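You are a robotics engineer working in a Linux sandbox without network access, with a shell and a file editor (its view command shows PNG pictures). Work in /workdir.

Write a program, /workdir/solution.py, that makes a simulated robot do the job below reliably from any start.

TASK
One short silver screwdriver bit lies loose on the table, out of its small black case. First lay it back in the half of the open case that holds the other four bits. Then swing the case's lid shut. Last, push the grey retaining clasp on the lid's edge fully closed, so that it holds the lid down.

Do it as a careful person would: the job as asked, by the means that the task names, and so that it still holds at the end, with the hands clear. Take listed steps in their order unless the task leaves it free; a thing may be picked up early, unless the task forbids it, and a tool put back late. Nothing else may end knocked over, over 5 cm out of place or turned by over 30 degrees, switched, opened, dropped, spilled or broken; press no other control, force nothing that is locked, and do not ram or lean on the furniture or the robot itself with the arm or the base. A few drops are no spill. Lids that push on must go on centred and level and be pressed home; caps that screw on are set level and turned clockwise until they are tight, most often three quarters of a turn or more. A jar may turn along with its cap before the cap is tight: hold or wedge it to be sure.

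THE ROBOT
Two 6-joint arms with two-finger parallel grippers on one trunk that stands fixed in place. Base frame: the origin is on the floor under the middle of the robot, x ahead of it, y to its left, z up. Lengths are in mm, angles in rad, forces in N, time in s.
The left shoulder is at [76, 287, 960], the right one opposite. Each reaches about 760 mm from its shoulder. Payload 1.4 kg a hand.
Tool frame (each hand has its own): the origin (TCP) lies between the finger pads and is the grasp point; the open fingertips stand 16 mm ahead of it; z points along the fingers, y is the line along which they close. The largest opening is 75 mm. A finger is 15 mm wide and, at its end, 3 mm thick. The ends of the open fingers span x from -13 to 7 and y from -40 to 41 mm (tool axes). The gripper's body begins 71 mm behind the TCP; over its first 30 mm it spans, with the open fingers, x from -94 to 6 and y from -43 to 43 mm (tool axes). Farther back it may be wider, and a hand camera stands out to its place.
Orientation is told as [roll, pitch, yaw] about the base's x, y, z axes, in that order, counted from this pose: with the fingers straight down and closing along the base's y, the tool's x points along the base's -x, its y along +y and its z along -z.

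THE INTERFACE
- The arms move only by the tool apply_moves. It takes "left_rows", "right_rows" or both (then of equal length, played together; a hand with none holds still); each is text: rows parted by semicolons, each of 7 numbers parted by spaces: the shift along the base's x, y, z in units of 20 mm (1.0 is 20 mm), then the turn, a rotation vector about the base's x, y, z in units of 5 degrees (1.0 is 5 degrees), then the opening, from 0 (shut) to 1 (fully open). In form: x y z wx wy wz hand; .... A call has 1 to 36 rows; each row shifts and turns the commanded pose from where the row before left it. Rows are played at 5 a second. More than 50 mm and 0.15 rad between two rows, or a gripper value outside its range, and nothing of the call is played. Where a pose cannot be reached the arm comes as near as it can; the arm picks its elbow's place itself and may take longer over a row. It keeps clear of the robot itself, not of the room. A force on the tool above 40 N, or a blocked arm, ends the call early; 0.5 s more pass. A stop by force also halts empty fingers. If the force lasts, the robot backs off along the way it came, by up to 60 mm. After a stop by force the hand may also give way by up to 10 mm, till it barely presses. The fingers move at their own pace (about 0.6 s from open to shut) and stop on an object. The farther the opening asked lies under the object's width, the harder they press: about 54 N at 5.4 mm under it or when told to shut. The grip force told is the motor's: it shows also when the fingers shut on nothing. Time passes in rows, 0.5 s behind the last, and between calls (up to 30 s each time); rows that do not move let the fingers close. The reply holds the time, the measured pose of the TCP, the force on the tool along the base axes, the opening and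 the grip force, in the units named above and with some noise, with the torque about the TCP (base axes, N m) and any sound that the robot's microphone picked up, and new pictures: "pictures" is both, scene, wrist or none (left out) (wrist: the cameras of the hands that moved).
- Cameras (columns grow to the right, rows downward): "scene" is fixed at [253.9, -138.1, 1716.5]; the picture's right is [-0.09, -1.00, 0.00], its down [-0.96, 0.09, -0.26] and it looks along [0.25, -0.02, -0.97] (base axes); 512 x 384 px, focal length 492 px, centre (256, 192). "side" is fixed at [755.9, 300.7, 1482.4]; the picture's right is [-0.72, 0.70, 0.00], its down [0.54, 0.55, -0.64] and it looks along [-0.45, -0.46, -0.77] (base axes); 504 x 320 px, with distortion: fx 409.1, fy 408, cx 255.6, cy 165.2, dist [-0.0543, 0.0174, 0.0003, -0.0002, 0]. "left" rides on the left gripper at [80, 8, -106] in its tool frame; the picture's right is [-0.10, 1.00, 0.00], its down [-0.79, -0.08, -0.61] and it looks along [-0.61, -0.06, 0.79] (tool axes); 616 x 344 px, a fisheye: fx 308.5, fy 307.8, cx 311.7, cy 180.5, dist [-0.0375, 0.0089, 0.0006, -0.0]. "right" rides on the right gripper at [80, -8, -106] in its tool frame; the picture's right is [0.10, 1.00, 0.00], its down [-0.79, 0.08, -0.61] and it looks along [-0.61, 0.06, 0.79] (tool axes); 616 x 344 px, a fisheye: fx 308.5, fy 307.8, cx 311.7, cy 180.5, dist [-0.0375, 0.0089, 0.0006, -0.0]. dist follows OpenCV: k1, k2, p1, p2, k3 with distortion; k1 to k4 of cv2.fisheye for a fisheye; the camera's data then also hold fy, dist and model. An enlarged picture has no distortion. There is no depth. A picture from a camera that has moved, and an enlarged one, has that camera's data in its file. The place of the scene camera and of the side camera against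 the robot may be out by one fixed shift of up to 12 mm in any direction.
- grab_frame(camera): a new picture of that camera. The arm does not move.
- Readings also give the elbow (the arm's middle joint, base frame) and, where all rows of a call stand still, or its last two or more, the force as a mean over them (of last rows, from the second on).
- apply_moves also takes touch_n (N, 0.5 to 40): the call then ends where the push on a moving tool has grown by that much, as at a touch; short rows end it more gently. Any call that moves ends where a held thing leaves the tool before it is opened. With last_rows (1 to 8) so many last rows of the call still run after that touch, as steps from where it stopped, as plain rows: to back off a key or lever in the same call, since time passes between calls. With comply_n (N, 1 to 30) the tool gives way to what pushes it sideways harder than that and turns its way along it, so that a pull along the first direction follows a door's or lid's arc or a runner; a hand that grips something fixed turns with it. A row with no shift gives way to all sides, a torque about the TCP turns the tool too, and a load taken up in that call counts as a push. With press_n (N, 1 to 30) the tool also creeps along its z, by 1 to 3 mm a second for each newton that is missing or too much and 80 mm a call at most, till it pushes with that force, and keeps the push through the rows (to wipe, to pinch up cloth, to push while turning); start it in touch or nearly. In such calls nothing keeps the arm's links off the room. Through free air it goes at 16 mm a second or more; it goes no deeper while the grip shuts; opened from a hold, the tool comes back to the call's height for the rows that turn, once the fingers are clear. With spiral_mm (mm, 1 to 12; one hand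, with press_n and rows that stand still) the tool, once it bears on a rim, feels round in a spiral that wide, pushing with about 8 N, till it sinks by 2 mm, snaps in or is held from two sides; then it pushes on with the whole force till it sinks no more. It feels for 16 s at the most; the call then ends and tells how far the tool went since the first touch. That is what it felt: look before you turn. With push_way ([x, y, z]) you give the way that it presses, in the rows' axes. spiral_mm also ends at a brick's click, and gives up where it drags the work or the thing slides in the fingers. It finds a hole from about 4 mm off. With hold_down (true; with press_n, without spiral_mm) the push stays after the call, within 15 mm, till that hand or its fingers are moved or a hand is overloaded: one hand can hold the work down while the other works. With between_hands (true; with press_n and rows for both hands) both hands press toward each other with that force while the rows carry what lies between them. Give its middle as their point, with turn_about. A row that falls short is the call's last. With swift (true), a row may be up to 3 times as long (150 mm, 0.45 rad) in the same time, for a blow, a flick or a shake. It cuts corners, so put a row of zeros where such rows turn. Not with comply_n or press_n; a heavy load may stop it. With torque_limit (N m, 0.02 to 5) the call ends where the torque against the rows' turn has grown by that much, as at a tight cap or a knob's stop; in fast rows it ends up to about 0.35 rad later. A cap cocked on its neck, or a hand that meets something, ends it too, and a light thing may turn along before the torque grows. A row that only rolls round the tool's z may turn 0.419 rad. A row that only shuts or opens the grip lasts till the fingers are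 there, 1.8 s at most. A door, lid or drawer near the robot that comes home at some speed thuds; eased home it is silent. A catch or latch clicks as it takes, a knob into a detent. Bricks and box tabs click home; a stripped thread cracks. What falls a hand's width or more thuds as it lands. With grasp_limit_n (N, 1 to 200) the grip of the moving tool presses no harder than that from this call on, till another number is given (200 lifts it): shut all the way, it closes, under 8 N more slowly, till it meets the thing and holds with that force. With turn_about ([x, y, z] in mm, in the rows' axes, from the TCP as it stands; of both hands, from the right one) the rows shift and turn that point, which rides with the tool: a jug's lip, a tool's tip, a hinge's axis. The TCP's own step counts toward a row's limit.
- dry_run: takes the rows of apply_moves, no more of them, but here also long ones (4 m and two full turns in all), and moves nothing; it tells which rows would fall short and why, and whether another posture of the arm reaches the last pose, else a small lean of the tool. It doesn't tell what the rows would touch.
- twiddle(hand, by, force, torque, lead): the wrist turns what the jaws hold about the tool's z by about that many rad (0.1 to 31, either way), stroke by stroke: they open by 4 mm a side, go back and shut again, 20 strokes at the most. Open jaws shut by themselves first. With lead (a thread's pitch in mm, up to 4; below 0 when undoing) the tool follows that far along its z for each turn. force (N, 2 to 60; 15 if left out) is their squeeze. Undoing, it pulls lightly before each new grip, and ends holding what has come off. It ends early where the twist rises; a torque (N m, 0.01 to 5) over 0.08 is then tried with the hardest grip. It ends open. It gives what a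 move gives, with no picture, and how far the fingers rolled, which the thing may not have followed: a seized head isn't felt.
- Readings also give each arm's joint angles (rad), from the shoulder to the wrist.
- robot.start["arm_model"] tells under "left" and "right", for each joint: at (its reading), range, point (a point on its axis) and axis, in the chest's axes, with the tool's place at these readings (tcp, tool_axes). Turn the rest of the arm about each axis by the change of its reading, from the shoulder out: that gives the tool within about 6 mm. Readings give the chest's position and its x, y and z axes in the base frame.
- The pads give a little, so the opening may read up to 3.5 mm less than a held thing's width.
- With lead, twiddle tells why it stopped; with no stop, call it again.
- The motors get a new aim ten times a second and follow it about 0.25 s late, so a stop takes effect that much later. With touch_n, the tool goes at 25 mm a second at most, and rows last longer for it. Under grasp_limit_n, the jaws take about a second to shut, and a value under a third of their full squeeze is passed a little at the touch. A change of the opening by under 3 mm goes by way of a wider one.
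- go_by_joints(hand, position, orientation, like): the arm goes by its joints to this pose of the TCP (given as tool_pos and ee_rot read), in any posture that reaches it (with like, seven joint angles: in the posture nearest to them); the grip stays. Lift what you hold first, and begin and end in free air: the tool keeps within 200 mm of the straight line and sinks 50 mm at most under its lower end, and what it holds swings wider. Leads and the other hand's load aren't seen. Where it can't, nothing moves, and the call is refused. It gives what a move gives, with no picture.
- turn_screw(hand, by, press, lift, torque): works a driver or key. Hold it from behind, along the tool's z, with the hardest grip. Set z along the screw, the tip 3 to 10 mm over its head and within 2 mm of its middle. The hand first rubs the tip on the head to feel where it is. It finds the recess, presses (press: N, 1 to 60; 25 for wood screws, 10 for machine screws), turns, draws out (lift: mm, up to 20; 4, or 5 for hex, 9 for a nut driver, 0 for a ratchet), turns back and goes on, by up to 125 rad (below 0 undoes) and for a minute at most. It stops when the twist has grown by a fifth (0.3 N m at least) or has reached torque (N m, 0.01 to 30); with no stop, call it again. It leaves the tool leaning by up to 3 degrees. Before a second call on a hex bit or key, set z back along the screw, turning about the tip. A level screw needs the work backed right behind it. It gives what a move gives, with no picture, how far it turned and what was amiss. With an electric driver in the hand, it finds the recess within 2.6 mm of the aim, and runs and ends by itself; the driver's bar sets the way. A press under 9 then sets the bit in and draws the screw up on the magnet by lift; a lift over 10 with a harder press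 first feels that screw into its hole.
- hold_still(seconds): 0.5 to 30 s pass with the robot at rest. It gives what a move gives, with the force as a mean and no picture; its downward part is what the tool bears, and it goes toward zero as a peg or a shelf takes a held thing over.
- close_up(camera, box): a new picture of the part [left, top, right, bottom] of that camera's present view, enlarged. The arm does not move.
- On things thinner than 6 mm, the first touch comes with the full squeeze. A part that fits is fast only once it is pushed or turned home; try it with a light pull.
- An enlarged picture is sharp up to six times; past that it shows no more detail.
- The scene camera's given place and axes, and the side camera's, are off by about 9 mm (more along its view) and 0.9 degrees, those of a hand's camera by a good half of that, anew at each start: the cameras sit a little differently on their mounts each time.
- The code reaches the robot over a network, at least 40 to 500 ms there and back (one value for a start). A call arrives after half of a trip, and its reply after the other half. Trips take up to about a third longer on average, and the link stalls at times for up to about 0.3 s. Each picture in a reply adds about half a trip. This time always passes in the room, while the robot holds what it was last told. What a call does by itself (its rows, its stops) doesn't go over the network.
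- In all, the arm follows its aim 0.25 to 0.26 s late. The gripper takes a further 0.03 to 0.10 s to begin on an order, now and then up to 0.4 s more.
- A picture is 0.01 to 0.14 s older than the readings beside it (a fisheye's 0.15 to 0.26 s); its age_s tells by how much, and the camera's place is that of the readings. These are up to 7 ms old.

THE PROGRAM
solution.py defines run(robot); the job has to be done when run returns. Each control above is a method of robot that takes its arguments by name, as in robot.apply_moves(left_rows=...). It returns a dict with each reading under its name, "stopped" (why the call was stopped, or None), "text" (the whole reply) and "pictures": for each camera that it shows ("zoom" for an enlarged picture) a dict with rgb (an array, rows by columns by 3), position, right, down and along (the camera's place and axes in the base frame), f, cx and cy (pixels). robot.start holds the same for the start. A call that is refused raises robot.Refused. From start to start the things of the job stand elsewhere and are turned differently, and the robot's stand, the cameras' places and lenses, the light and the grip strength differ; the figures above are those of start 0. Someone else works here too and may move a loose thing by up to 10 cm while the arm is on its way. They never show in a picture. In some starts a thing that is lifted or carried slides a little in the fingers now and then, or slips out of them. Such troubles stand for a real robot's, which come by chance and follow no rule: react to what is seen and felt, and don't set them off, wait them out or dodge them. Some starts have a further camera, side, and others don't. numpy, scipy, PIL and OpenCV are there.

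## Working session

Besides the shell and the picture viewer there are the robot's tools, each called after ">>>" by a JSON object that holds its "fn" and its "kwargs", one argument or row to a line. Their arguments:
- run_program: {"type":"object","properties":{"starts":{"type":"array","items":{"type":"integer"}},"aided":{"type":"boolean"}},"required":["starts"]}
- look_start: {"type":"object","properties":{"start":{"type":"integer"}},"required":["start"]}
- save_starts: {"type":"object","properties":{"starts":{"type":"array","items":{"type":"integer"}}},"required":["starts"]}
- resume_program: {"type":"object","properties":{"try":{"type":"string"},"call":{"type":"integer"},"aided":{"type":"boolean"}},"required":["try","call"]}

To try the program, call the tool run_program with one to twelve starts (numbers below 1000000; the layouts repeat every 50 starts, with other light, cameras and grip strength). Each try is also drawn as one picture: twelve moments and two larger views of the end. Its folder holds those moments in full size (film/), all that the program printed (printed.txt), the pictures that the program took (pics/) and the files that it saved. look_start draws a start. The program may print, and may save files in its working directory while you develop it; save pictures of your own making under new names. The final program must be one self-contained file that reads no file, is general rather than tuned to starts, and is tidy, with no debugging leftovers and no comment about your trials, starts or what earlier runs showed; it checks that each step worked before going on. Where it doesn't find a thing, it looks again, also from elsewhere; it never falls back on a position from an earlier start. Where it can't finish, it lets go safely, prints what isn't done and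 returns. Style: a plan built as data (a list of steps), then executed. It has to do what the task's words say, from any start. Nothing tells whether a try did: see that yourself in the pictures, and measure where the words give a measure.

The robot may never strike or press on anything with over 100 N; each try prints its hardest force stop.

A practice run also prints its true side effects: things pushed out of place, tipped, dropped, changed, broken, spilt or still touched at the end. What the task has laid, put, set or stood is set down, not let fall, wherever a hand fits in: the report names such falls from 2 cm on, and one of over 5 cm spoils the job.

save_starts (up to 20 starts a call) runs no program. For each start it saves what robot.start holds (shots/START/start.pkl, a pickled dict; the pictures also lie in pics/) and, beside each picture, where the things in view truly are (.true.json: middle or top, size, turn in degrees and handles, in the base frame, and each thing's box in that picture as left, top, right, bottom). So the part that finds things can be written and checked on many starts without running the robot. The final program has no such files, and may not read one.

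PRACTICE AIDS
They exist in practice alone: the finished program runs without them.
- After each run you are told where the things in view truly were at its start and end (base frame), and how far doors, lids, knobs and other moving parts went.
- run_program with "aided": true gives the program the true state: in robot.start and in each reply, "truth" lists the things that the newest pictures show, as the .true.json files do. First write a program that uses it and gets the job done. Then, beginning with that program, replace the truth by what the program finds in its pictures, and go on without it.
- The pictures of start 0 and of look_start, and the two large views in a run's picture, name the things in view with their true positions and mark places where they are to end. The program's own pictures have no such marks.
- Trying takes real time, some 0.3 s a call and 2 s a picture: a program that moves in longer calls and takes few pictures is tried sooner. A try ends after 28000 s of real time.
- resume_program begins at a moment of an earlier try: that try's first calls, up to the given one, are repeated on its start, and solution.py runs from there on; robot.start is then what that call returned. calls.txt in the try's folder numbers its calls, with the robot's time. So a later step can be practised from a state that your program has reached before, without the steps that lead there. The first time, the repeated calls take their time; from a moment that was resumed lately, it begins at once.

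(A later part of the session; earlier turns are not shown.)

```bash
cd /workdir; cat src/b_vis.py
```

```text
# ---------------------------------------------------------------- pictures

class View:
    """A picture with its camera, and its colours measured against the tan of the table.

    On the table, `light` and `warm` are 1 and `pale` is 0. `warm` is low on dark grey;
    `pale` is 1 on any grey, and `silver` on bright grey alone. `free` is 0 where the
    robot's own hands are seen.
    """

    def __init__(self, picture, place=None):
        axes = np.array([picture['right'], picture['down'], picture['along']], float).T
        self.place = pose(Rotation.from_matrix(axes).as_matrix(), picture['position'])
        if place is not None:
            self.place = place
        self.focal = np.array([picture['f'], picture.get('fy', picture['f'])])
        self.centre = np.array([picture['cx'], picture['cy']]) - 0.5
        self.model, self.dist = picture.get('model'), picture.get('dist')
        self.rgb = picture['rgb'].astype(np.float32)
        self.size = np.array(self.rgb.shape[1::-1])
        red, green, blue = self.rgb.transpose(2, 0, 1)
        tan = (red - blue) * (green > 0.68 * red)
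        table = np.median(self.rgb[tan >= 0.6 * max(np.percentile(tan, 92), 0)], 0) + 1
        red, self.light, blue = (self.rgb / table).transpose(2, 0, 1)
        self.warm = (red - 0.53 * blue) / 0.47
        self.pale = np.clip((blue - red) / (0.19 * (blue + red) + 0.05), -0.5, 1.2)
        self.odd = np.minimum(np.hypot(self.pale, 8 * (red - self.light) / (red + self.light + 0.2)), 1.2)
        self.silver = self.pale.clip(0, 1) * self.light.clip(0, 1.2)
        self.free = np.ones(red.shape, np.float32)

    def _stretch(self, r):
        terms = self.dist if self.model == 'fisheye' else self.dist[:2]
        return 1 + sum(k * r ** (2 * i + 2) for i, k in enumerate(terms))

    def pixels(self, points):
        local = apply(inverse(self.place), points)
        flat = local[..., :2] / np.maximum(local[..., 2:], 1e-3)
        if self.model:
            r = np.maximum(np.linalg.norm(flat, axis=-1, keepdims=True), 1e-9)
            bent = np.arctan(r) if self.model == 'fisheye' else np.minimum(r, 1.2)
            flat = flat * (bent / r if self.model == 'fisheye' else 1) * self._stretch(bent)
        return flat * self.focal + self.centre

    def rays(self, pixels):
        flat = (np.asarray(pixels, float) - self.centre) / self.focal
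        if self.model:
            r = bent = np.maximum(np.linalg.norm(flat, axis=-1, keepdims=True), 1e-9)
            for _ in range(6):
                bent = r / self._stretch(bent)
            flat = flat / r * (np.tan(np.minimum(bent, 1.5)) if self.model == 'fisheye' else bent)
        return unit(np.concatenate([flat, np.ones_like(flat[..., :1])], -1)) @ self.place[:3, :3].T

    def sample(self, image, pixels, outside=0.0):
        return ndimage.map_coordinates(image, [pixels[..., 1], pixels[..., 0]], order=1, cval=outside)

    def redraw(self, image, frame, xs, ys):
        """The image on the plane z = 0 of a frame, with a column for each x and a row for each y."""
        return self.sample(image, self.pixels(apply(frame, grid(xs, ys))))

    def paint(self, solids, frame, shrink=1):
        """The picture of these solids as a mask."""
        mask = np.zeros(self.size[::-1] // shrink, np.uint8)
        for solid in solids:
            spots = np.clip((self.pixels(apply(frame, solid)) + 0.5) / shrink - 0.5, -5000, 5000)
            cv2.fillConvexPoly(mask, cv2.convexHull(np.round(spots).astype(np.int32)), 1)
        return mask

    def hide(self, solids, frame, margin):
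        """Leave these solids, with a margin in mm around them, out of every search."""
        grow = margin * self.focal[0] / np.linalg.norm(frame[:3, 3] - self.place[:3, 3])
        self.free *= cv2.distanceTransform(1 - self.paint(solids, frame), cv2.DIST_L2, 3) > grow


def outline(view, solids, frame):
    """Spots on the solids' common outline, each as (solid, vertex, next vertex, fraction)."""
    to_camera = inverse(view.place) @ frame
    depth = np.linalg.norm(to_camera[:3, 3])
    local = [apply(to_camera, solid) for solid in solids]
    flats = [(depth * v[:, :2] / np.maximum(v[:, 2:], 1)).astype(np.float32) for v in local]
    hulls = [cv2.convexHull(flat, returnPoints=False)[:, 0] for flat in flats]
    spots = []
    for k, hull in enumerate(hulls):
        for i, j in zip(hull, np.roll(hull, -1)):
            count = int(np.linalg.norm(flats[k][i] - flats[k][j]) / 1.8)
            if count >= 2:
                spots += [(k, i, j, (n + 0.5) / count) for n in range(count)]
    spots = np.array(spots)
    points = spot_points(local, spots)[0]
    flat = depth * points[:, :2] / np.maximum(points[:, 2:], 1)
    keep = np.ones(len(spots), bool)
    for k, hull in enumerate(hulls):
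        corners = flats[k][hull]
        along = unit(np.roll(corners, -1, 0) - corners)
        beyond = ((flat[:, None] - corners) * np.c_[along[:, 1], -along[:, 0]]).sum(-1).max(1)
        keep &= (spots[:, 0] == k) | (beyond > 2.0)
    return spots[keep]


def spot_points(solids, spots):
    """Where the spots of an outline lie, and the directions of their edges."""
    first = np.cumsum([0] + [len(solid) for solid in solids])[spots[:, 0].astype(int)]
    vertices = np.concatenate(solids)
    a, b = vertices[first + spots[:, 1].astype(int)], vertices[first + spots[:, 2].astype(int)]
    return a + (b - a) * spots[:, 3:], unit(b - a)


def find_edges(view, solids, frame, reach):
    """For each visible spot of the outline, the step from grey to table within `reach` pixels."""
    spots = outline(view, solids, frame)
    points, directions = spot_points(solids, spots)
    at = view.pixels(apply(frame, points))
    along = unit(view.pixels(apply(frame, points + 0.1 * directions)) - at)
    out = np.c_[along[:, 1], -along[:, 0]]
    seen = view.sample(view.free, at) > 0.99
    spots, at, along, out = spots[seen], at[seen], along[seen], out[seen]
    steps = np.arange(-reach - 5, reach + 5.1, 0.5)
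    line = at[:, None] + steps[:, None] * out[:, None]
    profile = np.mean([view.sample(view.warm, line + k * along[:, None], np.nan) for k in (-1.5, 0, 1.5)], 0)
    slope = 2 * ndimage.gaussian_filter1d(profile, 2, axis=1, order=1)[:, 10:-10]
    inside, outside = profile[:, 2:-18], profile[:, 18:-2]
    score = np.nan_to_num(slope) * (inside < 0.45) * (outside > np.maximum(0.22, 1.6 * inside))
    rows, best = np.arange(len(at)), np.clip(score.argmax(1), 1, score.shape[1] - 2)
    before, peak, after = (np.nan_to_num(slope[rows, best + k]) for k in (-1, 0, 1))
    offset = steps[10 + best] + 0.5 * np.clip(0.5 * (before - after) / (before - 2 * peak + after - 1e-9), -1, 1)
    return spots, at + offset[:, None] * out, out, score[rows, best] > 0.025, offset


class Fit:
    """The case as fitted to one picture. `score` is the share of its outline that was met."""

    def __init__(self, frame, lid, clasp, score=0.0, count=0):
        self.frame, self.lid, self.clasp, self.score, self.count = frame, lid, clasp, score, count

    def solids(self):
        return case_solids(self.lid, self.clasp)


def refine_case(view, fit, reaches, free_lid=False, free_clasp=False, tilt_weight=1.0):
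    """Pull the model's outline onto the edges in the picture."""
    start, middle = fit, np.array([0, 30.0, 10])
    scale = view.focal[0] / np.linalg.norm(apply(fit.frame, middle) - view.place[:3, 3])
    weights = np.array([tilt_weight, tilt_weight, 0.1, 0.03, 0.03, 0.03,
                        0.02 if free_lid else 100, 0.02 if free_clasp else 100])

    def varied(x):
        return Fit(start.frame @ shifted(about(middle, turn(np.radians(x[:3]))), x[3:6]),
                   start.lid + x[6], start.clasp + x[7])

    def misses(x):
        trial = varied(x)
        points = apply(trial.frame, spot_points(trial.solids(), spots[found])[0])
        off = ((view.pixels(points) - edges[found]) * out[found]).sum(1)
        return np.r_[off * np.sqrt(trust), x * weights]

    x = np.zeros(8)
    for reach in reaches:
        spots, edges, out, found, offset = find_edges(view, fit.solids(), fit.frame, reach)
        if found.sum() < 25:
            return Fit(fit.frame, fit.lid, fit.clasp)
        for _ in range(3):
            trust = 1 / (1 + (offset[found] / (0.25 * reach)) ** 2)
            x = least_squares(misses, x, method='lm', max_nfev=40).x
            offset[found] = misses(x)[:-8] / np.sqrt(trust)
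        fit = varied(x)
    _, _, _, found, offset = find_edges(view, fit.solids(), fit.frame, 3)
    met = found & (np.abs(offset) < max(1.0, 0.5 * scale))
    fit.score, fit.count = met.sum() / max(len(met), 1), met.sum()
    return fit


def align_case(view, fit, shrink=4, slack=45):
    """Slide, scale and turn the model's silhouette to where the picture is greyest."""
    grey = cv2.resize((1 - 2 * np.clip(view.warm, 0, 1)) * view.free, tuple(view.size // shrink),
                      interpolation=cv2.INTER_AREA)
    grey = np.pad(grey.astype(np.float32), slack)
    middle = np.mean([solid.mean(0) for solid in fit.solids()[:2]], 0)
    eye, band = view.place[:3, 3], np.ones((7, 7), np.uint8)
    best = (-np.inf,)
    for yaw in (-8, -4, 0, 4, 8):
        for stretch in (-0.08, 0, 0.08):
            frame = shifted(fit.frame @ about(middle, spin(Z, yaw)), stretch * (apply(fit.frame, middle) - eye))
            mask = view.paint(fit.solids(), frame, shrink)
            template = (2.0 * mask - cv2.dilate(mask, band) - 0.8 * cv2.erode(mask, band)).astype(np.float32)
            match = cv2.matchTemplate(grey, template, cv2.TM_CCORR) / (np.abs(template).sum() + 1)
            _, value, _, corner = cv2.minMaxLoc(match)
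            if value > best[0]:
                best = (value, frame, (np.array(corner) - slack) * shrink)
    _, frame, slide = best
    centre = apply(frame, middle)
    ray = view.rays(view.pixels(centre) + slide)
    return Fit(shifted(frame, eye + ray * np.linalg.norm(centre - eye) - centre), fit.lid, fit.clasp)


def fit_case(view, guess, **options):
    """Fit the case near a guess, and search wider if it is not there."""
    fit = refine_case(view, guess, (12, 8, 5, 3), **options)
    if fit.score < 0.85:
        wider = refine_case(view, align_case(view, guess), (16, 12, 8, 5, 3, 3), **options)
        fit = max(fit, wider, key=lambda f: f.score * min(f.count, 120))
    return fit


def finger_apex(view, guess, body):
    """The pixel of a finger's far end. `body` is a mask of about where that finger is."""
    labels, _ = ndimage.label(ndimage.gaussian_filter(view.warm, 0.7) < 0.55)
    per_mm = view.focal[0] / 143
    rows, cols = np.indices(labels.shape)
    near = (np.hypot(cols - guess[0], rows - guess[1]) < 18 * per_mm) & (labels > 0)
    if (near & body).sum() < 20:
        return None
    rows, cols = np.nonzero(near & (labels == np.bincount(labels[near & body]).argmax()))
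    top = rows.min()
    cap, shoulder = rows <= top + 1.5 * per_mm, np.abs(rows - top - 5 * per_mm) <= 0.5
    if not shoulder.any() or not 3.5 < np.ptp(cols[shoulder]) / per_mm < 10:
        return None
    return np.array([cols[cap].mean(), rows[cap].mean()])


def search(view, plane, reach, step, yaws, rate):
    """Redraw the picture on a plane, and find the place within `reach` and the yaw that `rate` likes best.

    `rate` is given mean(channel, x0, x1, y0, y1, default): the mean over a box round each place.
    """
    count = 2 * int((reach + 36) / step) + 1
    axis = (np.arange(count) - count // 2) * step
    spots = view.pixels(apply(plane, grid(axis, axis)))
    fine = np.linalg.norm(spots[count // 2, count // 2] - spots[count // 2, count // 2 + 1])
    layers = {name: cv2.remap(cv2.GaussianBlur(getattr(view, name) * view.free, (0, 0), 0.4 * fine),
                              spots.astype(np.float32), None, cv2.INTER_LINEAR)
              for name in ('warm', 'pale', 'light', 'odd', 'free')}
    pad = int(130 / step)
    best = (-np.inf, plane)
    for yaw in yaws:
        rotation = cv2.getRotationMatrix2D((count // 2, count // 2), yaw, 1)
        sums = {name: np.pad(cv2.integral(cv2.warpAffine(layer, rotation, (count, count)), sdepth=cv2.CV_32F),
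                             pad, mode='edge') for name, layer in layers.items()}

        def mean(channel, x0, x1, y0, y1, default):
            c0, c1, r0, r1 = (pad + int(np.floor(v / step + 1)) for v in (x0, x1, y0, y1))
            total, seen = (s[r1:r1 + count, c1:c1 + count] - s[r0:r0 + count, c1:c1 + count]
                           - s[r1:r1 + count, c0:c0 + count] + s[r0:r0 + count, c0:c0 + count]
                           for s in (sums[channel], sums['free']))
            return np.where(seen > 0.4 * (c1 - c0) * (r1 - r0), total / np.maximum(seen, 0.1), np.float32(default))

        score = cv2.GaussianBlur(rate(mean), (0, 0), 0.8) - 9 * (np.hypot(axis, axis[:, None]) > reach)
        row, col = np.unravel_index(score.argmax(), score.shape)
        if score[row, col] > best[0]:
            best = (score[row, col], plane @ pose(spin(Z, yaw)) @ pose(at=(axis[col], axis[row], 0)))
    return best


def rate_bit(mean):
    """A pale shaft and then a dark tip along +x, with bare table all round them."""
    sides = (-25, 25, 6.5, 10), (-25, 25, -10, -6.5), (-35, -30, -5, 5), (30, 35, -5, 5)
    clutter = np.max([mean('odd', *box, 0.2) for box in sides], 0) - 0.08
    ground = np.min([mean('light', *box, 0.85) for box in sides[:2] + sides[3:]], 0)
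    shaft = np.minimum(mean('pale', -25, -8, -3, 3, 0), mean('pale', -8, 9, -3, 3, 0)) - clutter
    tip = 1 - mean('light', 9, 24, -2, 2, 1) / np.maximum(ground, 0.3)
    return np.minimum(shaft, tip) + 0.4 * (shaft + tip) - 0.15 * mean('pale', -30, -25, -3, 3, 0) - clutter


def rate_bar(mean):
    """The bit from close by, where its sides mirror the table: a narrow grey bar."""
    def grey(*box):
        return 0.5 * mean('pale', *box, 0.0).clip(0, 1) - mean('warm', *box, 0.65)

    bar = sum(grey(x, x + 10, -1.5, 1.5) for x in range(-25, 25, 10)) / 5
    sides = np.maximum(grey(-25, 25, 3, 5.5), grey(-25, 25, -5.5, -3))
    ends = grey(19, 25, -1.5, 1.5) - grey(25, 31, -1.5, 1.5) + grey(-25, -19, -1.5, 1.5) - grey(-31, -25, -1.5, 1.5)
    return 0.6 * (bar - sides) + 0.2 * ends


def rate_case(far):
    """A dark slab that reaches from the front wall to y = `far`, with bare table round it."""
    def rate(mean):
        inside = np.max([mean('warm', x, x + 22, y, y + 20, 1) for x in (-46, 24) for y in (-27, far - 26)], 0)
        sides = (-72, -62, -33, far), (62, 72, -33, far), (-52, 52, -56, -44), (-52, 52, far + 10, far + 22)
        around = np.array([mean('warm', *box, 0.6).clip(0, 1) for box in sides])
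        bits = mean('light', -36, 36, -14, 14, 0) - mean('light', -36, 36, far - 47, far - 19, 0)
        edge = mean('warm', -52, 52, -33, far, 1)
        return (around.min(0) + around.mean(0) - np.abs(inside) - edge) / 2 + 0.3 * bits.clip(-0.3, 0.3)
    return rate


def shaft_middle(view, line):
    """Where along the x of this frame the bit's shaft has its middle, and how clearly its ends show."""
    xs = np.arange(-40, 40.1, 0.25)
    profile = view.redraw(view.silver, line, xs, np.arange(-1.5, 1.6, 0.25)).mean(0)
    rise = np.convolve(profile, np.r_[np.ones(10), 0, -np.ones(10)] / 10, 'same')
    rise[:10] = rise[-10:] = 0
    length = xs - xs[:, None]
    clearness = np.sqrt(np.outer(rise.clip(0), -rise.clip(None, 0))) * (np.abs(length - 35) < 3.6)
    first, last = np.unravel_index(clearness.argmax(), clearness.shape)
    return (xs[first] + xs[last]) / 2, clearness.max()


def top_view(view, frame):
    """How silvery the open case and its surroundings are, redrawn from above on TOP_X and TOP_Y."""
    return view.redraw(cv2.GaussianBlur(view.silver * view.free, (0, 0), 1), frame @ pose(at=10 * Z), TOP_X, TOP_Y)


def emptiest_slot(top):
    return min(SLOTS, key=lambda x: top[np.ix_(np.abs(TOP_Y) < 12, np.abs(TOP_X - x) < 5)].mean())


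def new_shaft(before, top):
    """The shaft that a top view shows and an earlier one did not, as a pose in the case frame, or None."""
    change = (top - cv2.dilate(before, np.ones((9, 5)))).clip(0)
    best, found = 0.1, None
    for yaw in range(0, 180, 3):
        along, across, _ = np.abs(grid(*[np.arange(-20, 21)] * 2) @ spin(Z, yaw)).transpose(2, 0, 1)
        bar = (17.5 - along).clip(0, 1) * (2.5 - across).clip(0, 1)
        score = cv2.filter2D(change, -1, bar / bar.sum(), borderType=cv2.BORDER_CONSTANT)
        row, col = np.unravel_index(score.argmax(), score.shape)
        if score[row, col] > best:
            best, found = score[row, col], pose(spin(Z, yaw), (TOP_X[col], TOP_Y[row], 0))
    print('  new shaft %.2f' % best, None if found is None else (found[:2, 3], round(heading(found[:3, 0]))))  #dbg
    return found


def on_table(view, point):
    """The point of the table that is seen in the same direction."""
    eye = view.place[:3, 3]
    return eye + (point - eye) * (TABLE_Z - eye[2]) / (point[2] - eye[2])
```

```bash
cd /workdir; cat src/c_arm.py
```

```text
# ---------------------------------------------------------------- arms

class Arm:
    """One arm: its kinematics, its moves and its hand camera."""

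    FRICTION = np.array([3, 12, 9.5, 6, 1.5, 4]) / 1000    # how far each joint trails its aim, rad
    CLEARANCE = np.array([0.1, 0.1, 0.25, 0.03, 0.1, 0.1])  # kept from the joints' ends, rad

    def __init__(self, robot, side):
        self.robot, self.side = robot, side
        self.handy = 45 if side == 'right' else -45     # the yaw at which its wrist has most room
        model = robot.start['arm_model'][side]
        chest = pose(np.array(robot.start['chest axes']).T, robot.start['chest position'])
        self.real = np.linalg.norm(model['axis'], axis=1) > 0.5
        self.zero, self.range = np.array(model['at'])[self.real], np.array(model['range'])[self.real]
        self.pivots = apply(chest, model['point'])[self.real]
        self.axes = unit(np.array(model['axis'])[self.real] @ chest[:3, :3].T)
        self.tool = chest @ pose(Rotation.from_matrix(np.array(model['tool_axes']).T).as_matrix(), model['tcp'])
        self.lag = np.zeros(6)
        self.heard = ''
        self.case = None
        self.grip = FULL_OPENING
        self.read(robot.start)
        self.picture = robot.start['pictures'][side]
        self.mount = inverse(self.pose) @ View(self.picture).place
        self.calibrated = False

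    def read(self, reply):
        rot = Rotation.from_euler('xyz', reply[self.side + '_ee_rot']).as_matrix() @ FINGERS_DOWN
        self.pose = pose(rot, reply[self.side + '_tool_pos'])
        self.opening = reply[self.side + '_opening']
        self.force = np.array(reply[self.side + '_contact_force'])
        self.joints = self.solve(self.pose, np.array(reply[self.side + '_joint angles'])[self.real])[0]

    @property
    def tip(self):
        return apply(self.pose, TIP)

    def forward(self, joints):
        """The tool's pose and the Jacobian."""
        frame, pivots, axes = np.eye(4), [], []
        turns = turn(self.axes * (joints - self.zero)[:, None])
        for pivot, axis, rot in zip(self.pivots, self.axes, turns):
            pivots.append(apply(frame, pivot))
            axes.append(frame[:3, :3] @ axis)
            frame = frame @ about(pivot, rot)
        frame = frame @ self.tool
        return frame, np.vstack([np.cross(axes, frame[:3, 3] - pivots).T, np.transpose(axes)])

    def solve(self, target, joints=None):
        """The joint angles nearest to this pose, and by how much they miss it."""
        joints = self.zero if joints is None else joints
        weight = np.array([1, 1, 1, 200, 200, 200.0])
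        for _ in range(25):
            frame, jacobian = self.forward(joints)
            miss, jacobian = step_between(frame, target) * weight, jacobian * weight[:, None]
            if np.linalg.norm(miss) < 0.02:
                break
            change = jacobian.T @ np.linalg.solve(jacobian @ jacobian.T + 9 * np.eye(6), miss)
            joints = np.clip(joints + change / max(1, 2.5 * np.abs(change).max()), *self.range.T)
        return joints, np.linalg.norm(miss)

    def outward(self, target):
        return unit((apply(target, (-44, 0, -180)) - self.pivots[0]) * (1, 1, 0))

    def reaches(self, target, spare):
        """Whether this pose is reached with the joints clear of their ends, and `spare` mm farther out and up."""
        joints, miss = self.solve(shifted(target, spare * (self.outward(target) + 0.5 * Z)))
        room = np.minimum(joints - self.range[:, 0], self.range[:, 1] - joints)
        return miss < 0.5 and (room > self.CLEARANCE).all()

    def within_reach(self, target):
        """The pose itself, or else with the fingers leaning outward as little as it takes to reach it."""
        axis, point = np.cross(self.outward(target), Z), apply(target, TIP)
        for lean in (*range(12), *range(12, 41, 2)):
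            leaning = about(point, spin(axis, lean)) @ target
            if self.reaches(leaning, 12):
                return leaning
        raise Trouble(f'the {self.side} arm cannot reach that far')

    def play(self, steps):
        """Send steps (shift, rotation vector) as rows; returns why the call was stopped, if it was."""
        rows = [' '.join(f'{v:.5f}' for v in (*step[:3] / 20, *np.degrees(step[3:]) / 5, self.grip / FULL_OPENING))
                for step in steps]
        for first in range(0, len(rows), 36):
            reply = self.robot.apply_moves(**{self.side + '_rows': ';'.join(rows[first:first + 36])})
            self.read(reply)
            self.heard += ''.join(line for line in reply['text'].splitlines() if line.startswith('heard'))
            if reply['stopped']:
                return reply['stopped']
        return None

    def follow(self, path, pressing=False):
        """Go through these poses, a row each, leading every joint by its friction.

        What is left at the end counts as sag and is made up for, unless the hand is pressing.
        """
        joints, steps = self.joints, []
        aim = moved(self.pose, self.forward(joints)[1] @ self.lag)
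        for target in map(self.within_reach, path):
            there = self.solve(target, joints)[0]
            moving = np.abs(there - joints) > 0.0015
            way = np.sign(there - joints)
            lead = np.clip(0.5 * (self.FRICTION + way * self.lag), self.FRICTION, 1.35 * self.FRICTION)
            self.lag = np.where(moving, way * lead, np.clip(self.lag, -1.7 * self.FRICTION, 1.7 * self.FRICTION))
            joints = np.where(moving, there, joints)
            next_aim = moved(target, self.forward(there)[1] @ self.lag)
            steps += split(step_between(aim, next_aim))
            aim = next_aim
        stopped = self.play(steps)
        self.lag += there - self.joints
        if not pressing:
            self.lag = np.clip(self.lag, -1.7 * self.FRICTION, 1.7 * self.FRICTION)
        if stopped:
            self.lag[:] = 0
            raise Trouble(f'the {self.side} arm was stopped: {stopped}')

    def line(self, target, step):
        """Poses from here to the target: straight for the fingertips, or by the joints for a wide turn."""
        target = self.within_reach(target)
        first, last = self.joints, self.solve(target)[0]
        end, angle = apply(target, TIP), angle_between(self.pose, target)
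        count = int(max(np.linalg.norm(end - self.tip) / step, np.abs(last - first)[[0, 3, 4, 5]].sum() / 0.11)) + 1
        path = []
        for share in np.arange(1, count) / count:
            point = self.tip + share * (end - self.tip)
            rot = turn(share * step_between(self.pose, target)[3:]) @ self.pose[:3, :3]
            if angle > 20:
                frame = self.forward(first + share * (last - first))[0]
                rot, point[:2] = frame[:3, :3], apply(frame, TIP)[:2]
            path.append(tip_at(point, rot))
        return path + [target]

    def move(self, target, step=30, pressing=False):
        self.follow(self.line(target, step), pressing)

    def rise(self, height, step=15):
        """Go straight up till the fingertips are at least this high over the table."""
        if self.tip[2] < TABLE_Z + height - 3:
            self.move(shifted(self.pose, (TABLE_Z + height - self.tip[2]) * Z), step)

    def miss(self, target):
        return np.linalg.norm(self.tip - apply(target, TIP)) + 0.4 * angle_between(self.pose, self.within_reach(target))

    def settle(self, target, within=1.4, step=20):
        """Move, and then work off what friction and sag have left."""
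        for _ in range(6):
            self.move(target, step)
            if self.miss(target) < within:
                return

    def touch_down(self):
        """Lower the fingers till they rest lightly on what is under them."""
        above, stalls = self.pose, 0
        for _ in range(9):
            height = self.tip[2]
            self.move(shifted(above, (height - 9 - apply(above, TIP)[2]) * Z), 3, pressing=True)
            print('    touch', self.tip, self.force)  #dbg
            stalls = stalls + 1 if height - self.tip[2] < 5 else 0
            if stalls and height - self.tip[2] < 2.5 * stalls - 1.5:
                return
        raise Trouble('the fingers did not meet the table')

    def set_grip(self, opening):
        self.grip = opening
        self.play([np.zeros(6)] * 3)

    def at_case(self, point, rot, opening=0):
        """The pose with the lower finger's end at this point of the case, as this hand has seen it."""
        return against(self.case.frame, point, rot, opening)

    def look(self, points=None):
        """A picture from the hand, enlarged round these points if any, with the hand itself hidden."""
        if points is None:
            picture = self.robot.grab_frame(camera=self.side)['pictures'][self.side]
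        else:
            picture = enlarge(self.robot, self.side, View(self.picture, self.pose @ self.mount), points)
        view = View(picture, self.pose @ self.mount)
        view.hide(hand_solids(self.opening), self.pose, 2.5)
        return view

    def calibrate(self):
        """Correct the camera's place on the hand by where it sees the open fingertips."""
        apexes = np.array([[6.0, side * (self.opening / 2 + 1.3), 11.6] for side in (-1, 1)])
        view = self.look(apply(self.pose, prism(-12, 18, -self.opening / 2 - 18, self.opening / 2 + 18, -8, 24)))
        view.place = self.mount
        body = view.paint(hand_solids(self.opening), np.eye(4)) > 0
        seen = [finger_apex(view, view.pixels(apex), body) for apex in apexes]
        if seen[0] is None or seen[1] is None:
            return False
        rays = view.rays(np.array(seen))
        rays /= (rays @ unit(self.mount[:3, 2] * [1, 0, 1]))[:, None]
        across = rays[1] - rays[0]
        eye = apexes.mean(0) - rays.mean(0) * (apexes[1, 1] - apexes[0, 1]) / np.linalg.norm(across)
        if np.linalg.norm(eye - self.mount[:3, 3]) > 22 or unit(across)[1] < np.cos(np.radians(3)):
            return False
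        self.mount, self.calibrated = pose(self.mount[:3, :3], eye), True
        return True


def step_between(a, b):
    return np.r_[b[:3, 3] - a[:3, 3], rotvec_of(b[:3, :3] @ a[:3, :3].T)]


def split(step):
    """A step as so many equal rows as keep within a row's limits."""
    count = int(max(np.linalg.norm(step[:3]) / 48, np.linalg.norm(step[3:]) / 0.145)) + 1
    return [step / count] * count


def moved(frame, step):
    return pose(turn(step[3:]) @ frame[:3, :3], frame[:3, 3] + step[:3])


def tip_at(point, rot):
    """The tool pose with this orientation that has the fingertips at this point."""
    return pose(rot, np.asarray(point) - rot @ TIP)


def against(frame, point, rot, opening=0):
    """The tool pose with the lower finger's end at this point of a frame, turned by the frame's yaw."""
    rot = spin(Z, heading(frame[:3, 0])) @ rot
    return tip_at(apply(frame, point) + rot[:, 1] * np.sign(rot[2, 1]) * opening / 2, rot)


def facing(yaw, lean=0.0, toward=0.0):
    """Fingers down and turned by `yaw`, then pointing by `lean` toward the heading `toward`."""
    return spin(spin(Z, toward) @ -Y, lean) @ spin(Z, yaw) @ FINGERS_DOWN


def rolled(yaw, pitch, roll):
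    """Fingers down at this yaw, pitched away from the hand's camera, then rolled about a held bit."""
    return spin(spin(Z, yaw) @ X, roll) @ facing(yaw, pitch, yaw)


def enlarge(robot, camera, view, points):
    """An enlarged picture of the part of `view` that holds these points."""
    spots = view.pixels(points)
    low = np.clip(spots.min(0), 0, view.size - 24).astype(int)
    high = np.clip(spots.max(0), low + 24, view.size).astype(int)
    return robot.close_up(camera=camera, box=[*low.tolist(), *high.tolist()])['pictures']['zoom']
```

```bash
cd /workdir; cat src/d_job.py
```

```text
# ---------------------------------------------------------------- the job

class Job:
    """What is known of the scene, and the actions that the plan is made of."""

    PARKING = {'left': [(380, 300, 890), (370, 240, 890), (400, 370, 900), (360, 170, 890)],
               'right': [(370, -410, 890), (380, -330, 890), (360, -470, 890), (360, -250, 890)]}
    LOOKOUTS = [('right', (330, -270, 960)), ('right', (330, -80, 960)), ('left', (330, 120, 960))]

    def __init__(self, robot):
        self.robot = robot
        self.arms = {side: Arm(robot, side) for side in ('left', 'right')}
        self.fixed = {name: View(robot.start['pictures'][name])
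                      for name in ('scene', 'side') if name in robot.start['pictures']}
        self.case = None        # as the last wide look showed it; each arm has its own fit, arm.case
        self.bias = np.zeros(3)  # from there to where the hands find it
        self.filled = None      # which slots hold a bit
        self.bit = None         # the loose bit: origin in its middle, x toward its dark tip
        self.picker = None      # the arm that carries the bit
        self.pitch = self.lay_rot = self.slot = self.overhang = None

    # ---- looking

    def look(self, camera, points=None):
        if camera in self.arms:
            return self.arms[camera].look(points)
        if points is None:
            view = View(self.robot.grab_frame(camera=camera)['pictures'][camera])
        else:
            view = View(enlarge(self.robot, camera, self.fixed[camera], points))
        for arm in self.arms.values():
            view.hide(hand_solids(arm.opening) + [CAMERA_STALK], arm.pose, 22)
        return view

    def cameras(self):
        """One camera after another: the fixed ones, then the hands' from above the table."""
        yield from self.fixed
        for side, point in self.LOOKOUTS:
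            arm = self.arms[side]
            arm.rise(90)
            arm.move(tip_at(point, facing(0)))
            yield from (side, 'scene')
            self.park(arm)

    def find_case(self):
        """Find the case, open or shut, and see which slots hold a bit."""
        states = [(0, 102, 11, range(0, 360, 10))]      # lid's angle, far edge, height, yaws to try
        if self.case:
            states.append((180, 35, 22, heading(self.case.frame[:3, 0]) + np.arange(-60, 61, 10)))
        for camera in self.cameras():
            wide = self.look(camera)
            guesses = [(*search(wide, pose(at=(450, 0, TABLE_Z + height)), 380, 3, yaws, rate_case(far)), lid, height)
                       for lid, far, height, yaws in states]
            print('  case', camera, [round(float(g[0]), 2) for g in guesses])  #dbg
            for score, frame, lid, height in sorted(guesses, key=lambda guess: -guess[0]):
                if score > 0.3 and self.examine_case(camera, shifted(frame, -height * Z), lid):
                    return
        raise Trouble('the case was not found')

    def examine_case(self, camera, frame, lid):
        """Whether an enlarged picture shows the case here; if so, note its state."""
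        view = self.look(camera, apply(frame, prism(-80, 80, -80, 70 if lid else 150, 0, 35)))
        fit = max((fit_case(view, Fit(frame, lid, clasp), free_clasp=True) for clasp in ((0, 85) if lid else (0,))),
                  key=lambda fit: fit.score)
        print('  fit %.2f %d lid %d clasp %.0f' % (fit.score, fit.count, lid, fit.clasp), fit.frame[:3, 3], 'yaw %.0f' % heading(fit.frame[:3, 0]))  #dbg
        if fit.score < 0.6 or abs(fit.frame[2, 3] - TABLE_Z) > 50:
            return False
        self.filled = None if lid else filled_slots(view, fit.frame)
        self.case = Fit(pose(spin(Z, heading(fit.frame[:3, 0])), on_table(view, fit.frame[:3, 3])), lid, fit.clasp)
        for arm in self.arms.values():
            arm.case = Fit(shifted(self.case.frame, self.bias), lid, fit.clasp)
        return True

    def find_bit(self):
        for camera in self.cameras():
            plane = pose(at=(450, -80, TABLE_Z + BIT_RADIUS))
            score, self.bit = search(self.look(camera), plane, 380, 1.5, range(0, 360, 10), rate_bit)
            print('  bit', camera, '%.2f' % score, self.bit[:3, 3], heading(self.bit[:3, 0]))  #dbg
            if score > 0.3:
                self.bit = shifted(self.bit, self.bias * (camera == 'scene'))
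                return
        raise Trouble('the loose bit was not found')

    def see_case(self, arm, margin=0, **options):
        """Fit the case in this hand's picture."""
        far = 135 if arm.case.lid < 90 else 50
        view = arm.look(apply(arm.case.frame, prism(-72 - margin, 72 + margin, -68 - margin, far + margin, 0, 38)))
        for other in self.arms.values():
            if other is not arm and np.linalg.norm(other.tip - arm.tip) < 200:
                view.hide(hand_solids(other.opening), arm.case.frame @ inverse(other.case.frame) @ other.pose, 6)
        fit = fit_case(view, arm.case, **options)
        print('  %s sees %.2f %d lid %.0f clasp %.0f tip' % (arm.side, fit.score, fit.count, fit.lid, fit.clasp), apply(inverse(fit.frame), arm.tip), 'tilt', np.degrees(rotvec_of(fit.frame[:3, :3])))  #dbg
        if fit.score < 0.5 or fit.count < 50:
            raise Trouble(f'the {arm.side} hand does not see the case where it should be')
        arm.case = fit
        bias = (fit.frame[:3, 3] - self.case.frame[:3, 3]) * (1, 1, 0)
        if np.linalg.norm(bias) < 50:
            self.bias = bias

    def approach(self, arm, point, rot, opening=0, **options):
        """Come to a place well clear of the case, and find the case from there."""
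        for margin in (35, 15, 15):
            arm.move(arm.at_case(point, rot, opening))
            self.see_case(arm, margin, **options)
            if arm.miss(arm.at_case(point, rot, opening)) < 12:
                return
        raise Trouble(f'the {arm.side} hand does not get a steady view of the case')

    def aim(self, arm, point, rot, within, opening=0, step=20, **options):
        """Bring the hand to a point of the case, looking till it is there."""
        for _ in range(4):
            arm.settle(arm.at_case(point, rot, opening), step=step)
            self.see_case(arm, **options)
            miss = arm.miss(arm.at_case(point, rot, opening))
            if miss < within:
                return
        if miss > 2 * within:
            raise Trouble(f'the {arm.side} hand does not come to rest at its place')

    def see_bit(self, floor, wide=False):
        """Find the bit in the hand's picture. `floor` is the table's height as this arm reads it."""
        plane = pose(spin(Z, heading(self.bit[:3, 0])), (*self.bit[:2, 3], floor + 5))
        half = 120 if wide else 48
        view = self.picker.look(apply(plane, prism(-half, half, -half, half, 0, 0)))
        if wide:
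            score, plane = search(view, plane, half + 30, 1, range(0, 360, 8), rate_bit)
            print('  hand finds bit %.2f' % score)  #dbg
            if score < 0.3:
                raise Trouble('the hand does not see the bit where it should be')
        score, plane = search(view, plane, 55, 0.5, np.arange(-12, 13, 1.5), rate_bar)
        print('  hand sees bit %.2f' % score, apply(inverse(self.picker.pose), plane[:3, 3]), '%.1f' % heading(plane[:3, 0]))  #dbg
        if score < 0.25:
            raise Trouble('the hand has lost sight of the bit')
        self.bit = shifted(plane, (BIT_RADIUS - 5) * Z)

    # ---- getting ready

    def park(self, arm):
        arm.rise(70)
        arm.grip = 55
        arm.move(tip_at(self.PARKING[arm.side][0], facing(0, 10)))

    def clear_hands(self):
        for arm in self.arms.values():
            self.park(arm)

    def calibrate_hands(self):
        for arm in self.arms.values():
            for point in self.PARKING[arm.side]:
                if not arm.calibrated:
                    arm.grip = 55
                    arm.move(tip_at(point, facing(0, 10)))
                    arm.calibrate()
            if not arm.calibrated:
                raise Trouble(f'the {arm.side} camera does not show its fingertips')
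            if np.linalg.norm(arm.tip - self.PARKING[arm.side][0]) > 30:
                self.park(arm)

    # ---- the bit

    def grasp(self, arm, pitch, rolls=range(0, 31, 5)):
        """The most upright pose in which this arm can take the bit by its shaft, or None."""
        point = apply(self.bit, (-4, 0, -BIT_RADIUS))
        yaws = sorted(heading(self.bit[:3, 0]) + np.array([-180, 0, 180]), key=lambda yaw: abs(yaw - arm.handy))[:2]
        for roll, yaw, sign in product(rolls, yaws, (1, -1)):
            target = tip_at(point, rolled(yaw, pitch, sign * roll))
            if arm.reaches(target, 22):
                return target
        return None

    def choose_grasp(self):
        """Choose the arm and the lean of its hand so that it reaches both the bit and the empty slot."""
        empty = [x for x, filled in zip(SLOTS, self.filled) if not filled]
        if not empty:
            raise Trouble('the case has no empty slot')
        self.slot = empty[0]
        leans = sorted(product((0, 10, 20, 30), range(0, 31, 5), range(0, 36, 5)), key=lambda v: np.dot(v, (1, 2, 1.2)))
        for side in ('right', 'left') if self.bit[1, 3] < 100 else ('left', 'right'):
            arm = self.arms[side]
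            takes = lru_cache(lambda pitch, roll: self.grasp(arm, pitch, [roll]) is not None)
            lays = lru_cache(lambda *lean: arm.reaches(arm.at_case((self.slot, 0, 15), rolled(*lean)), 22))
            for (pitch, pick_roll, lay_roll), yaw, sign in product(leans, (90, -90), (1, -1)):
                if takes(pitch, pick_roll) and lays(yaw, pitch, sign * lay_roll):
                    self.picker, self.pitch, self.lay_rot = arm, pitch, rolled(yaw, pitch, sign * lay_roll)
                    print('  plan', side, pitch, pick_roll, sign * lay_roll, yaw)  #dbg
                    return
        raise Trouble('no arm reaches both the bit and the case')

    def visit_slot(self):
        """See with the empty hand where the slot is, so that the bit can be carried there low."""
        self.picker.grip = 24
        self.approach(self.picker, (self.slot, 0, 55), self.lay_rot)

    def over_bit(self, height):
        target = self.grasp(self.picker, self.pitch)
        if target is None:
            raise Trouble('the bit is out of reach')
        return shifted(target, height * Z)

    def pick_bit(self):
        arm = self.picker
        arm.move(self.over_bit(60))
        self.see_bit(TABLE_Z, wide=True)
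        self.choose_grasp()
        if self.picker is not arm:
            raise Trouble('the bit now lies nearer to the other arm')
        arm.settle(self.over_bit(50), within=3)
        arm.settle(self.over_bit(26), within=2)
        self.see_bit(TABLE_Z)
        arm.settle(self.over_bit(24))
        for _ in range(4):
            arm.touch_down()
            self.see_bit(arm.tip[2] - 0.3 - 5.5 * np.sin(np.radians(self.pitch)))
            along, across, _ = apply(inverse(self.bit), arm.tip)
            askew = np.degrees(np.arcsin(arm.pose[:3, 1] @ self.bit[:3, 0]))
            print('  at bit', along, across, askew)  #dbg
            if -11 < along < 2 and abs(across) < 4.5 and abs(askew) < 7:
                break
            arm.move(shifted(arm.pose, 12 * Z), 6)
            arm.settle(self.over_bit(12))
        else:
            raise Trouble('the fingers did not come to stand round the bit')
        self.overhang = -along * np.sign(arm.pose[:3, 0] @ self.bit[:3, 0])
        arm.set_grip(0)
        print('  gripped', arm.opening, arm.tip)  #dbg
        arm.move(shifted(arm.pose, 20 * Z), 5)
        self.check_hold()

    def check_hold(self):
        print('  hold', self.picker.opening)  #dbg
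        self.picker.look(apply(self.picker.pose, prism(-35, 45, -30, 30, 0, 20)))  #dbg
        if not 2 < self.picker.opening < 9:
            raise Trouble('the bit is not between the fingers')

    def over_slot(self, height):
        """The place of the fingertips that has the held bit over the middle of the slot."""
        return self.slot, -self.overhang * np.sign(self.lay_rot[1, 0]), height

    def lay_bit(self):
        arm = self.picker
        arm.move(shifted(arm.pose, 12 * Z), 6)
        arm.move(arm.at_case(self.over_slot(32), self.lay_rot), 20)
        self.check_hold()
        self.see_case(arm)
        self.aim(arm, self.over_slot(24), self.lay_rot, 2.5, step=8)
        self.aim(arm, self.over_slot(12.5), self.lay_rot, 2.0, step=4)
        self.check_hold()
        arm.set_grip(11)
        arm.move(shifted(arm.pose, 45 * Z), 6)

    def bit_is_in(self):
        return self.filled is not None and all(self.filled)

    # ---- the lid and the clasp

    def sides(self):
        """The arm on the hinge's side of the case, and the one on the catch's side."""
        return [self.arms[side] for side in ('left', 'right')[::1 if self.case.frame[1, 1] > 0 else -1]]

    def slant(self, arm, toward, lean, points, opening=0):
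        """An orientation, leaning about toward this heading of the case, that reaches these points of it."""
        for swing, side in product((0, 5, -5, 10, -10, 15, -15, 20, -20, 25, -25, 30, -30), (90, -90)):
            rot = facing(toward + swing + side, lean, toward + swing)
            if all(arm.reaches(arm.at_case(point, rot, opening), 22) for point in points):
                print('  slant', arm.side, swing)  #dbg
                return rot
        raise Trouble(f'the {arm.side} arm cannot reach round the case')

    def swing_lid(self):
        """One hand lifts the lid by the clasp and tips it onto the other, which lowers it."""
        lifter, catcher = self.sides()
        lowering = [apply(lid_frame(angle), (20, 114, 17)) for angle in np.arange(140, 173, 3)]
        landing = np.linspace((20, -44, 27), (20, -48, 5), 32)
        slope = self.slant(catcher, 90, 50, [lowering[0], landing[-1]])
        catcher.grip = 0
        self.approach(catcher, lowering[0] + (0, -10, 5), slope)
        self.aim(catcher, lowering[0], slope, 3)

        lifting = [apply(lid_frame(angle), (-26, 111, 9)) for angle in np.r_[0:100:5, 100:123:2.5]]
        rot = self.slant(lifter, -90, 50, lifting[::3], 40)
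        lifter.grip = 40
        self.approach(lifter, (-26, 140, 50), rot, 40)
        self.aim(lifter, (-26, 135, 9), rot, 2.5, 40)
        lifter.move(lifter.at_case((-26, 112, 8), rot, 40), 6)
        lifter.follow([lifter.at_case(point, rot, 40) for point in lifting[:19]]); tr(self.robot, '90'); [a.look(apply(a.case.frame, prism(-70, 70, -60, 80, 0, 110))) for a in self.sides()]  #dbg
        lifter.follow([lifter.at_case(point, rot, 40) for point in lifting[19:]])
        tr(self.robot, 'tipped'); [a.look(apply(a.case.frame, prism(-70, 70, -60, 80, 0, 110))) for a in self.sides()]  #dbg
        lifter.move(lifter.at_case((-26, 70, 100), rot, 40))
        catcher.follow([catcher.at_case(point, slope) for point in lowering])
        catcher.follow([catcher.at_case(point, slope) for point in landing])
        catcher.move(catcher.at_case((20, -70, 14), slope), 3)
        tr(self.robot, 'lowered')  #dbg

    def lid_is_shut(self):
        return self.case.lid > 177

    def push_clasp(self):
        """One hand holds the lid down; the other's fingertips swing the clasp down and in, beside the catch."""
        holder, pusher = self.sides()
        holder.grip = pusher.grip = 0
        rot = self.slant(holder, -90, 45, [(5, 10, 35), (5, 30, 70)])
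        self.approach(holder, (5, 30, 70), rot, free_clasp=True)
        holder.settle(holder.at_case((5, 10, 44), rot), 3)
        holder.touch_down()

        rot = self.slant(pusher, 90, 45, [(22, -30, 5), (10, -75, 55)])
        self.approach(pusher, (10, -75, 55), rot, free_clasp=True)
        self.aim(pusher, (22, -49, 29), rot, 2.5, free_clasp=True)
        pusher.heard = ''
        arc = [apply(clasp_frame(180, angle), (22, 118, 13.5)) for angle in range(0, 91, 10)]
        pusher.follow([pusher.at_case(point, rot) for point in arc], pressing=True)
        for y in (-33, -30, -27, -24):
            if 'click' not in pusher.heard:
                tr(self.robot, 'no click yet %s' % apply(inverse(pusher.case.frame), pusher.tip))  #dbg
                pusher.move(pusher.at_case((22, y, 7), rot), 2, pressing=True)
        pusher.move(pusher.at_case((22, -60, 14), rot), 8)
        holder.move(shifted(holder.pose, 35 * Z), 10)

    def clasp_is_closed(self):
        return 'click' in self.sides()[1].heard and self.case.lid > 177 and self.case.clasp > 60

    def let_go(self):
        pass

    def hands_are_ready(self):
        return self.case is not None


Step = namedtuple('Step', 'goal actions done')

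PLAN = [
    Step('find the case', [Job.calibrate_hands, Job.find_case], Job.hands_are_ready),
    Step('lay the bit in the case',
         [Job.find_bit, Job.choose_grasp, Job.visit_slot, Job.pick_bit, Job.lay_bit], Job.bit_is_in),
    Step('swing the lid shut', [Job.swing_lid], Job.lid_is_shut),
    Step('push the clasp closed', [Job.push_clasp], Job.clasp_is_closed),
]


def carry_out(job, step, tries=4):
    for _ in range(tries):
        print('STEP', step.goal)  #dbg
        try:
            for action in step.actions:
                action(job)
        except Trouble as trouble:
            print(f'{step.goal}: {trouble}')
        job.clear_hands()
        job.find_case()
        if step.done(job):
            return True
    return False


def run(robot):
    job = Job(robot)
    for number, step in enumerate(PLAN):
        if not carry_out(job, step):
            print('Not done:', '; '.join(step.goal for step in PLAN[number:]))
            return
    print('Done: the bit is in the case, the lid is shut and the clasp is closed.')
```

```bash
cd /workdir; cat dev/wrap.py; cat dev/ld.py; ls dev runs
```

```text
import pickle,builtins,io
np.set_printoptions(precision=1,suppress=True,linewidth=200)
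_out=io.StringIO(); _fits=[]
def print(*a,**k):
    builtins.print(*a,file=_out,**k)
    t=str(a[0])
    if not t.startswith((' ','STEP')): builtins.print(*a,**k)
_fit_case=fit_case
def fit_case(view,guess,**o):
    f=_fit_case(view,guess,**o); _fits.append((_spy.n,view.place,np.packbits(view.free>.5),guess.__dict__.copy(),o,f.__dict__.copy())); return f
class Spy:
    def __init__(s,r): s._r=r; s.start=r.start; s.Refused=r.Refused; s.log=[('start',{},r.start)]; s.last=r.start; s.n=0
    def __getattr__(s,n):
        def f(**k):
            r=getattr(s._r,n)(**k); s.n+=1; s.log.append((n,k,r)); s.last=r
            ex=[x[:130] for x in r['text'].split('\n') if ('heard' in x or 'short' in x)]
            if r['stopped'] or ex: print('   !' if not r['stopped'] and ex==['heard: click'] else '!',s.n,r['stopped'],ex)
            return r
        return f
    def save(s):
        pickle.dump(s.log,open('log.pkl','wb')); pickle.dump(_fits,open('fits.pkl','wb')); open('dbg.txt','w').write(_out.getvalue())
def truth(r):
    T={t['name']+('_top' if 'top' in t else ''):t for t in r.get('truth',[])}
    return T
experiment=run
def run(robot):
    global _spy
    _spy=s=Spy(robot)
    try: experiment(s)
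    finally: s.save()
def tr(robot,tag=''):
    if 'truth' not in robot.start: return
    T=truth(robot.grab_frame(camera='side')) if 'side' in robot.start['pictures'] else {}
    if 'bit case lid' not in T: T=truth(robot.grab_frame(camera='scene'))
    g=lambda n,k:T.get(n,{}).get(k)
    print('  TRUE',tag,'lid',g('bit case lid','now'),'clasp',g('bit case clasp','now'),'case',g('bit case_top','top'),g('bit case_top','yaw'),g('bit case','tilt'))
import pickle,glob,sys
for f in sorted(glob.glob('/workdir/src/[a-y]_*.py')): exec(open(f).read())
np.set_printoptions(precision=1,suppress=True,linewidth=200)
class Fake:
    def __init__(s,st): s.start=st
def load(run): return pickle.load(open(glob.glob(f'/workdir/runs/{run}*/log.pkl')[0],'rb'))
def overlay(v,f,sc=1.0,txt=''):
    im=(255*(v.rgb[:,:,::-1]/255)**.65).astype('uint8').copy(); im[v.free<.5]=(im[v.free<.5]*[1.25,.9,.9]).clip(0,255)
    im=cv2.resize(im,None,fx=sc,fy=sc)
    if f is not None:
        spots,edges,out,found,off=find_edges(v,f.solids(),f.frame,3); at=edges-off[:,None]*out
        for p,a,o in zip(at,found,off): cv2.circle(im,tuple(np.round((p+.5)*sc-.5).astype(int)),1,(0,255,0) if a and abs(o)<1.2 else (0,255,255) if a else (0,0,255),-1)
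        txt+=' %.2f %d lid %.0f cl %.0f'%(f.score,f.count,f.lid,f.clasp)
    cv2.putText(im,txt,(4,16),0,.5,(255,0,0),2); return im
def sheet(ims,cols=3):
    H=max(x.shape[0] for x in ims); W=max(x.shape[1] for x in ims); a=[np.pad(x,((0,H-x.shape[0]),(0,W-x.shape[1]),(0,0))) for x in ims]
    while len(a)%cols: a.append(a[0]*0)
    cv2.imwrite('/workdir/m.png',np.vstack([np.hstack(a[i:i+cols]) for i in range(0,len(a),cols)]))
def fits(run):
    d=glob.glob(f'/workdir/runs/{run}')[0]; log=pickle.load(open(d+'/log.pkl','rb'))
    for n,place,free,guess,o,f in pickle.load(open(d+'/fits.pkl','rb')):
        pic=list(log[n][2]['pictures'].values())[0]; v=View(pic,place); v.free=np.unpackbits(free)[:v.free.size].reshape(v.free.shape).astype(np.float32)
        yield n,log[n][1]['camera'],v,Fit(**guess),o,Fit(**f)
def replay(run):
    """yields n,name,args,reply,arms with mounts/case fits as in the run"""
    d=glob.glob(f'/workdir/runs/{run}')[0]; log=pickle.load(open(d+'/log.pkl','rb'))
    F={x[0]:x for x in pickle.load(open(d+'/fits.pkl','rb'))}
    arms={s:Arm(Fake(log[0][2]),s) for s in ('left','right')}
    for n,(name,a,r) in enumerate(log):
        if name=='apply_moves':
            for s in arms:
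                if s+'_rows' in a: arms[s].read(r)
        if n in F and a.get('camera') in arms:
            A=arms[a['camera']]; A.mount=inverse(A.pose)@F[n][1]; A.case=Fit(**F[n][5])
        yield n,name,a,r,arms,log
def hview(arm,r):
    v=View(list(r['pictures'].values())[0],arm.pose@arm.mount); v.hide(hand_solids(arm.opening),arm.pose,2.5); return v
def tval(r,name,key='now'):
    return ([t.get(key) for t in r.get('truth',[]) if t['name']==name and key in t]+[np.nan])[0]
dev:
ba.py
ba2.py
e1.py
e2.py
e20.py
e3.py
e4.py
e5.py
e6.py
e7.py
ld.py
lib0.py
mo.py
poses.pkl
t1.py
t10.py
t11.py
t12.py
t13.py
t14.py
t15.py
t16.py
t17.py
t18.py
t2.py
t20.py
t21.py
t22.py
t23.py
t24.py
t25.py
t26.py
t27.py
t28.py
t3.py
t4.py
t5.py
t6.py
t7.py
t8.py
t9.py
vis0.py
wrap.py

runs:
004_start0
005_start16
006_start17
007_start17
008_start0
009_start17
009_start4
010_start17
010_start7
011_start4
012_start4
013_start4
014_start4
015_start0
015_start1
015_start16
015_start19
015_start32
015_start49
015_start6
015_start8
016_start1
016_start19
016_start32
016_start49
016_start8
017_start8
018_start102
018_start103
018_start105
018_start109
018_start110
018_start111
018_start112
018_start113
018_start114
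018_start115
```

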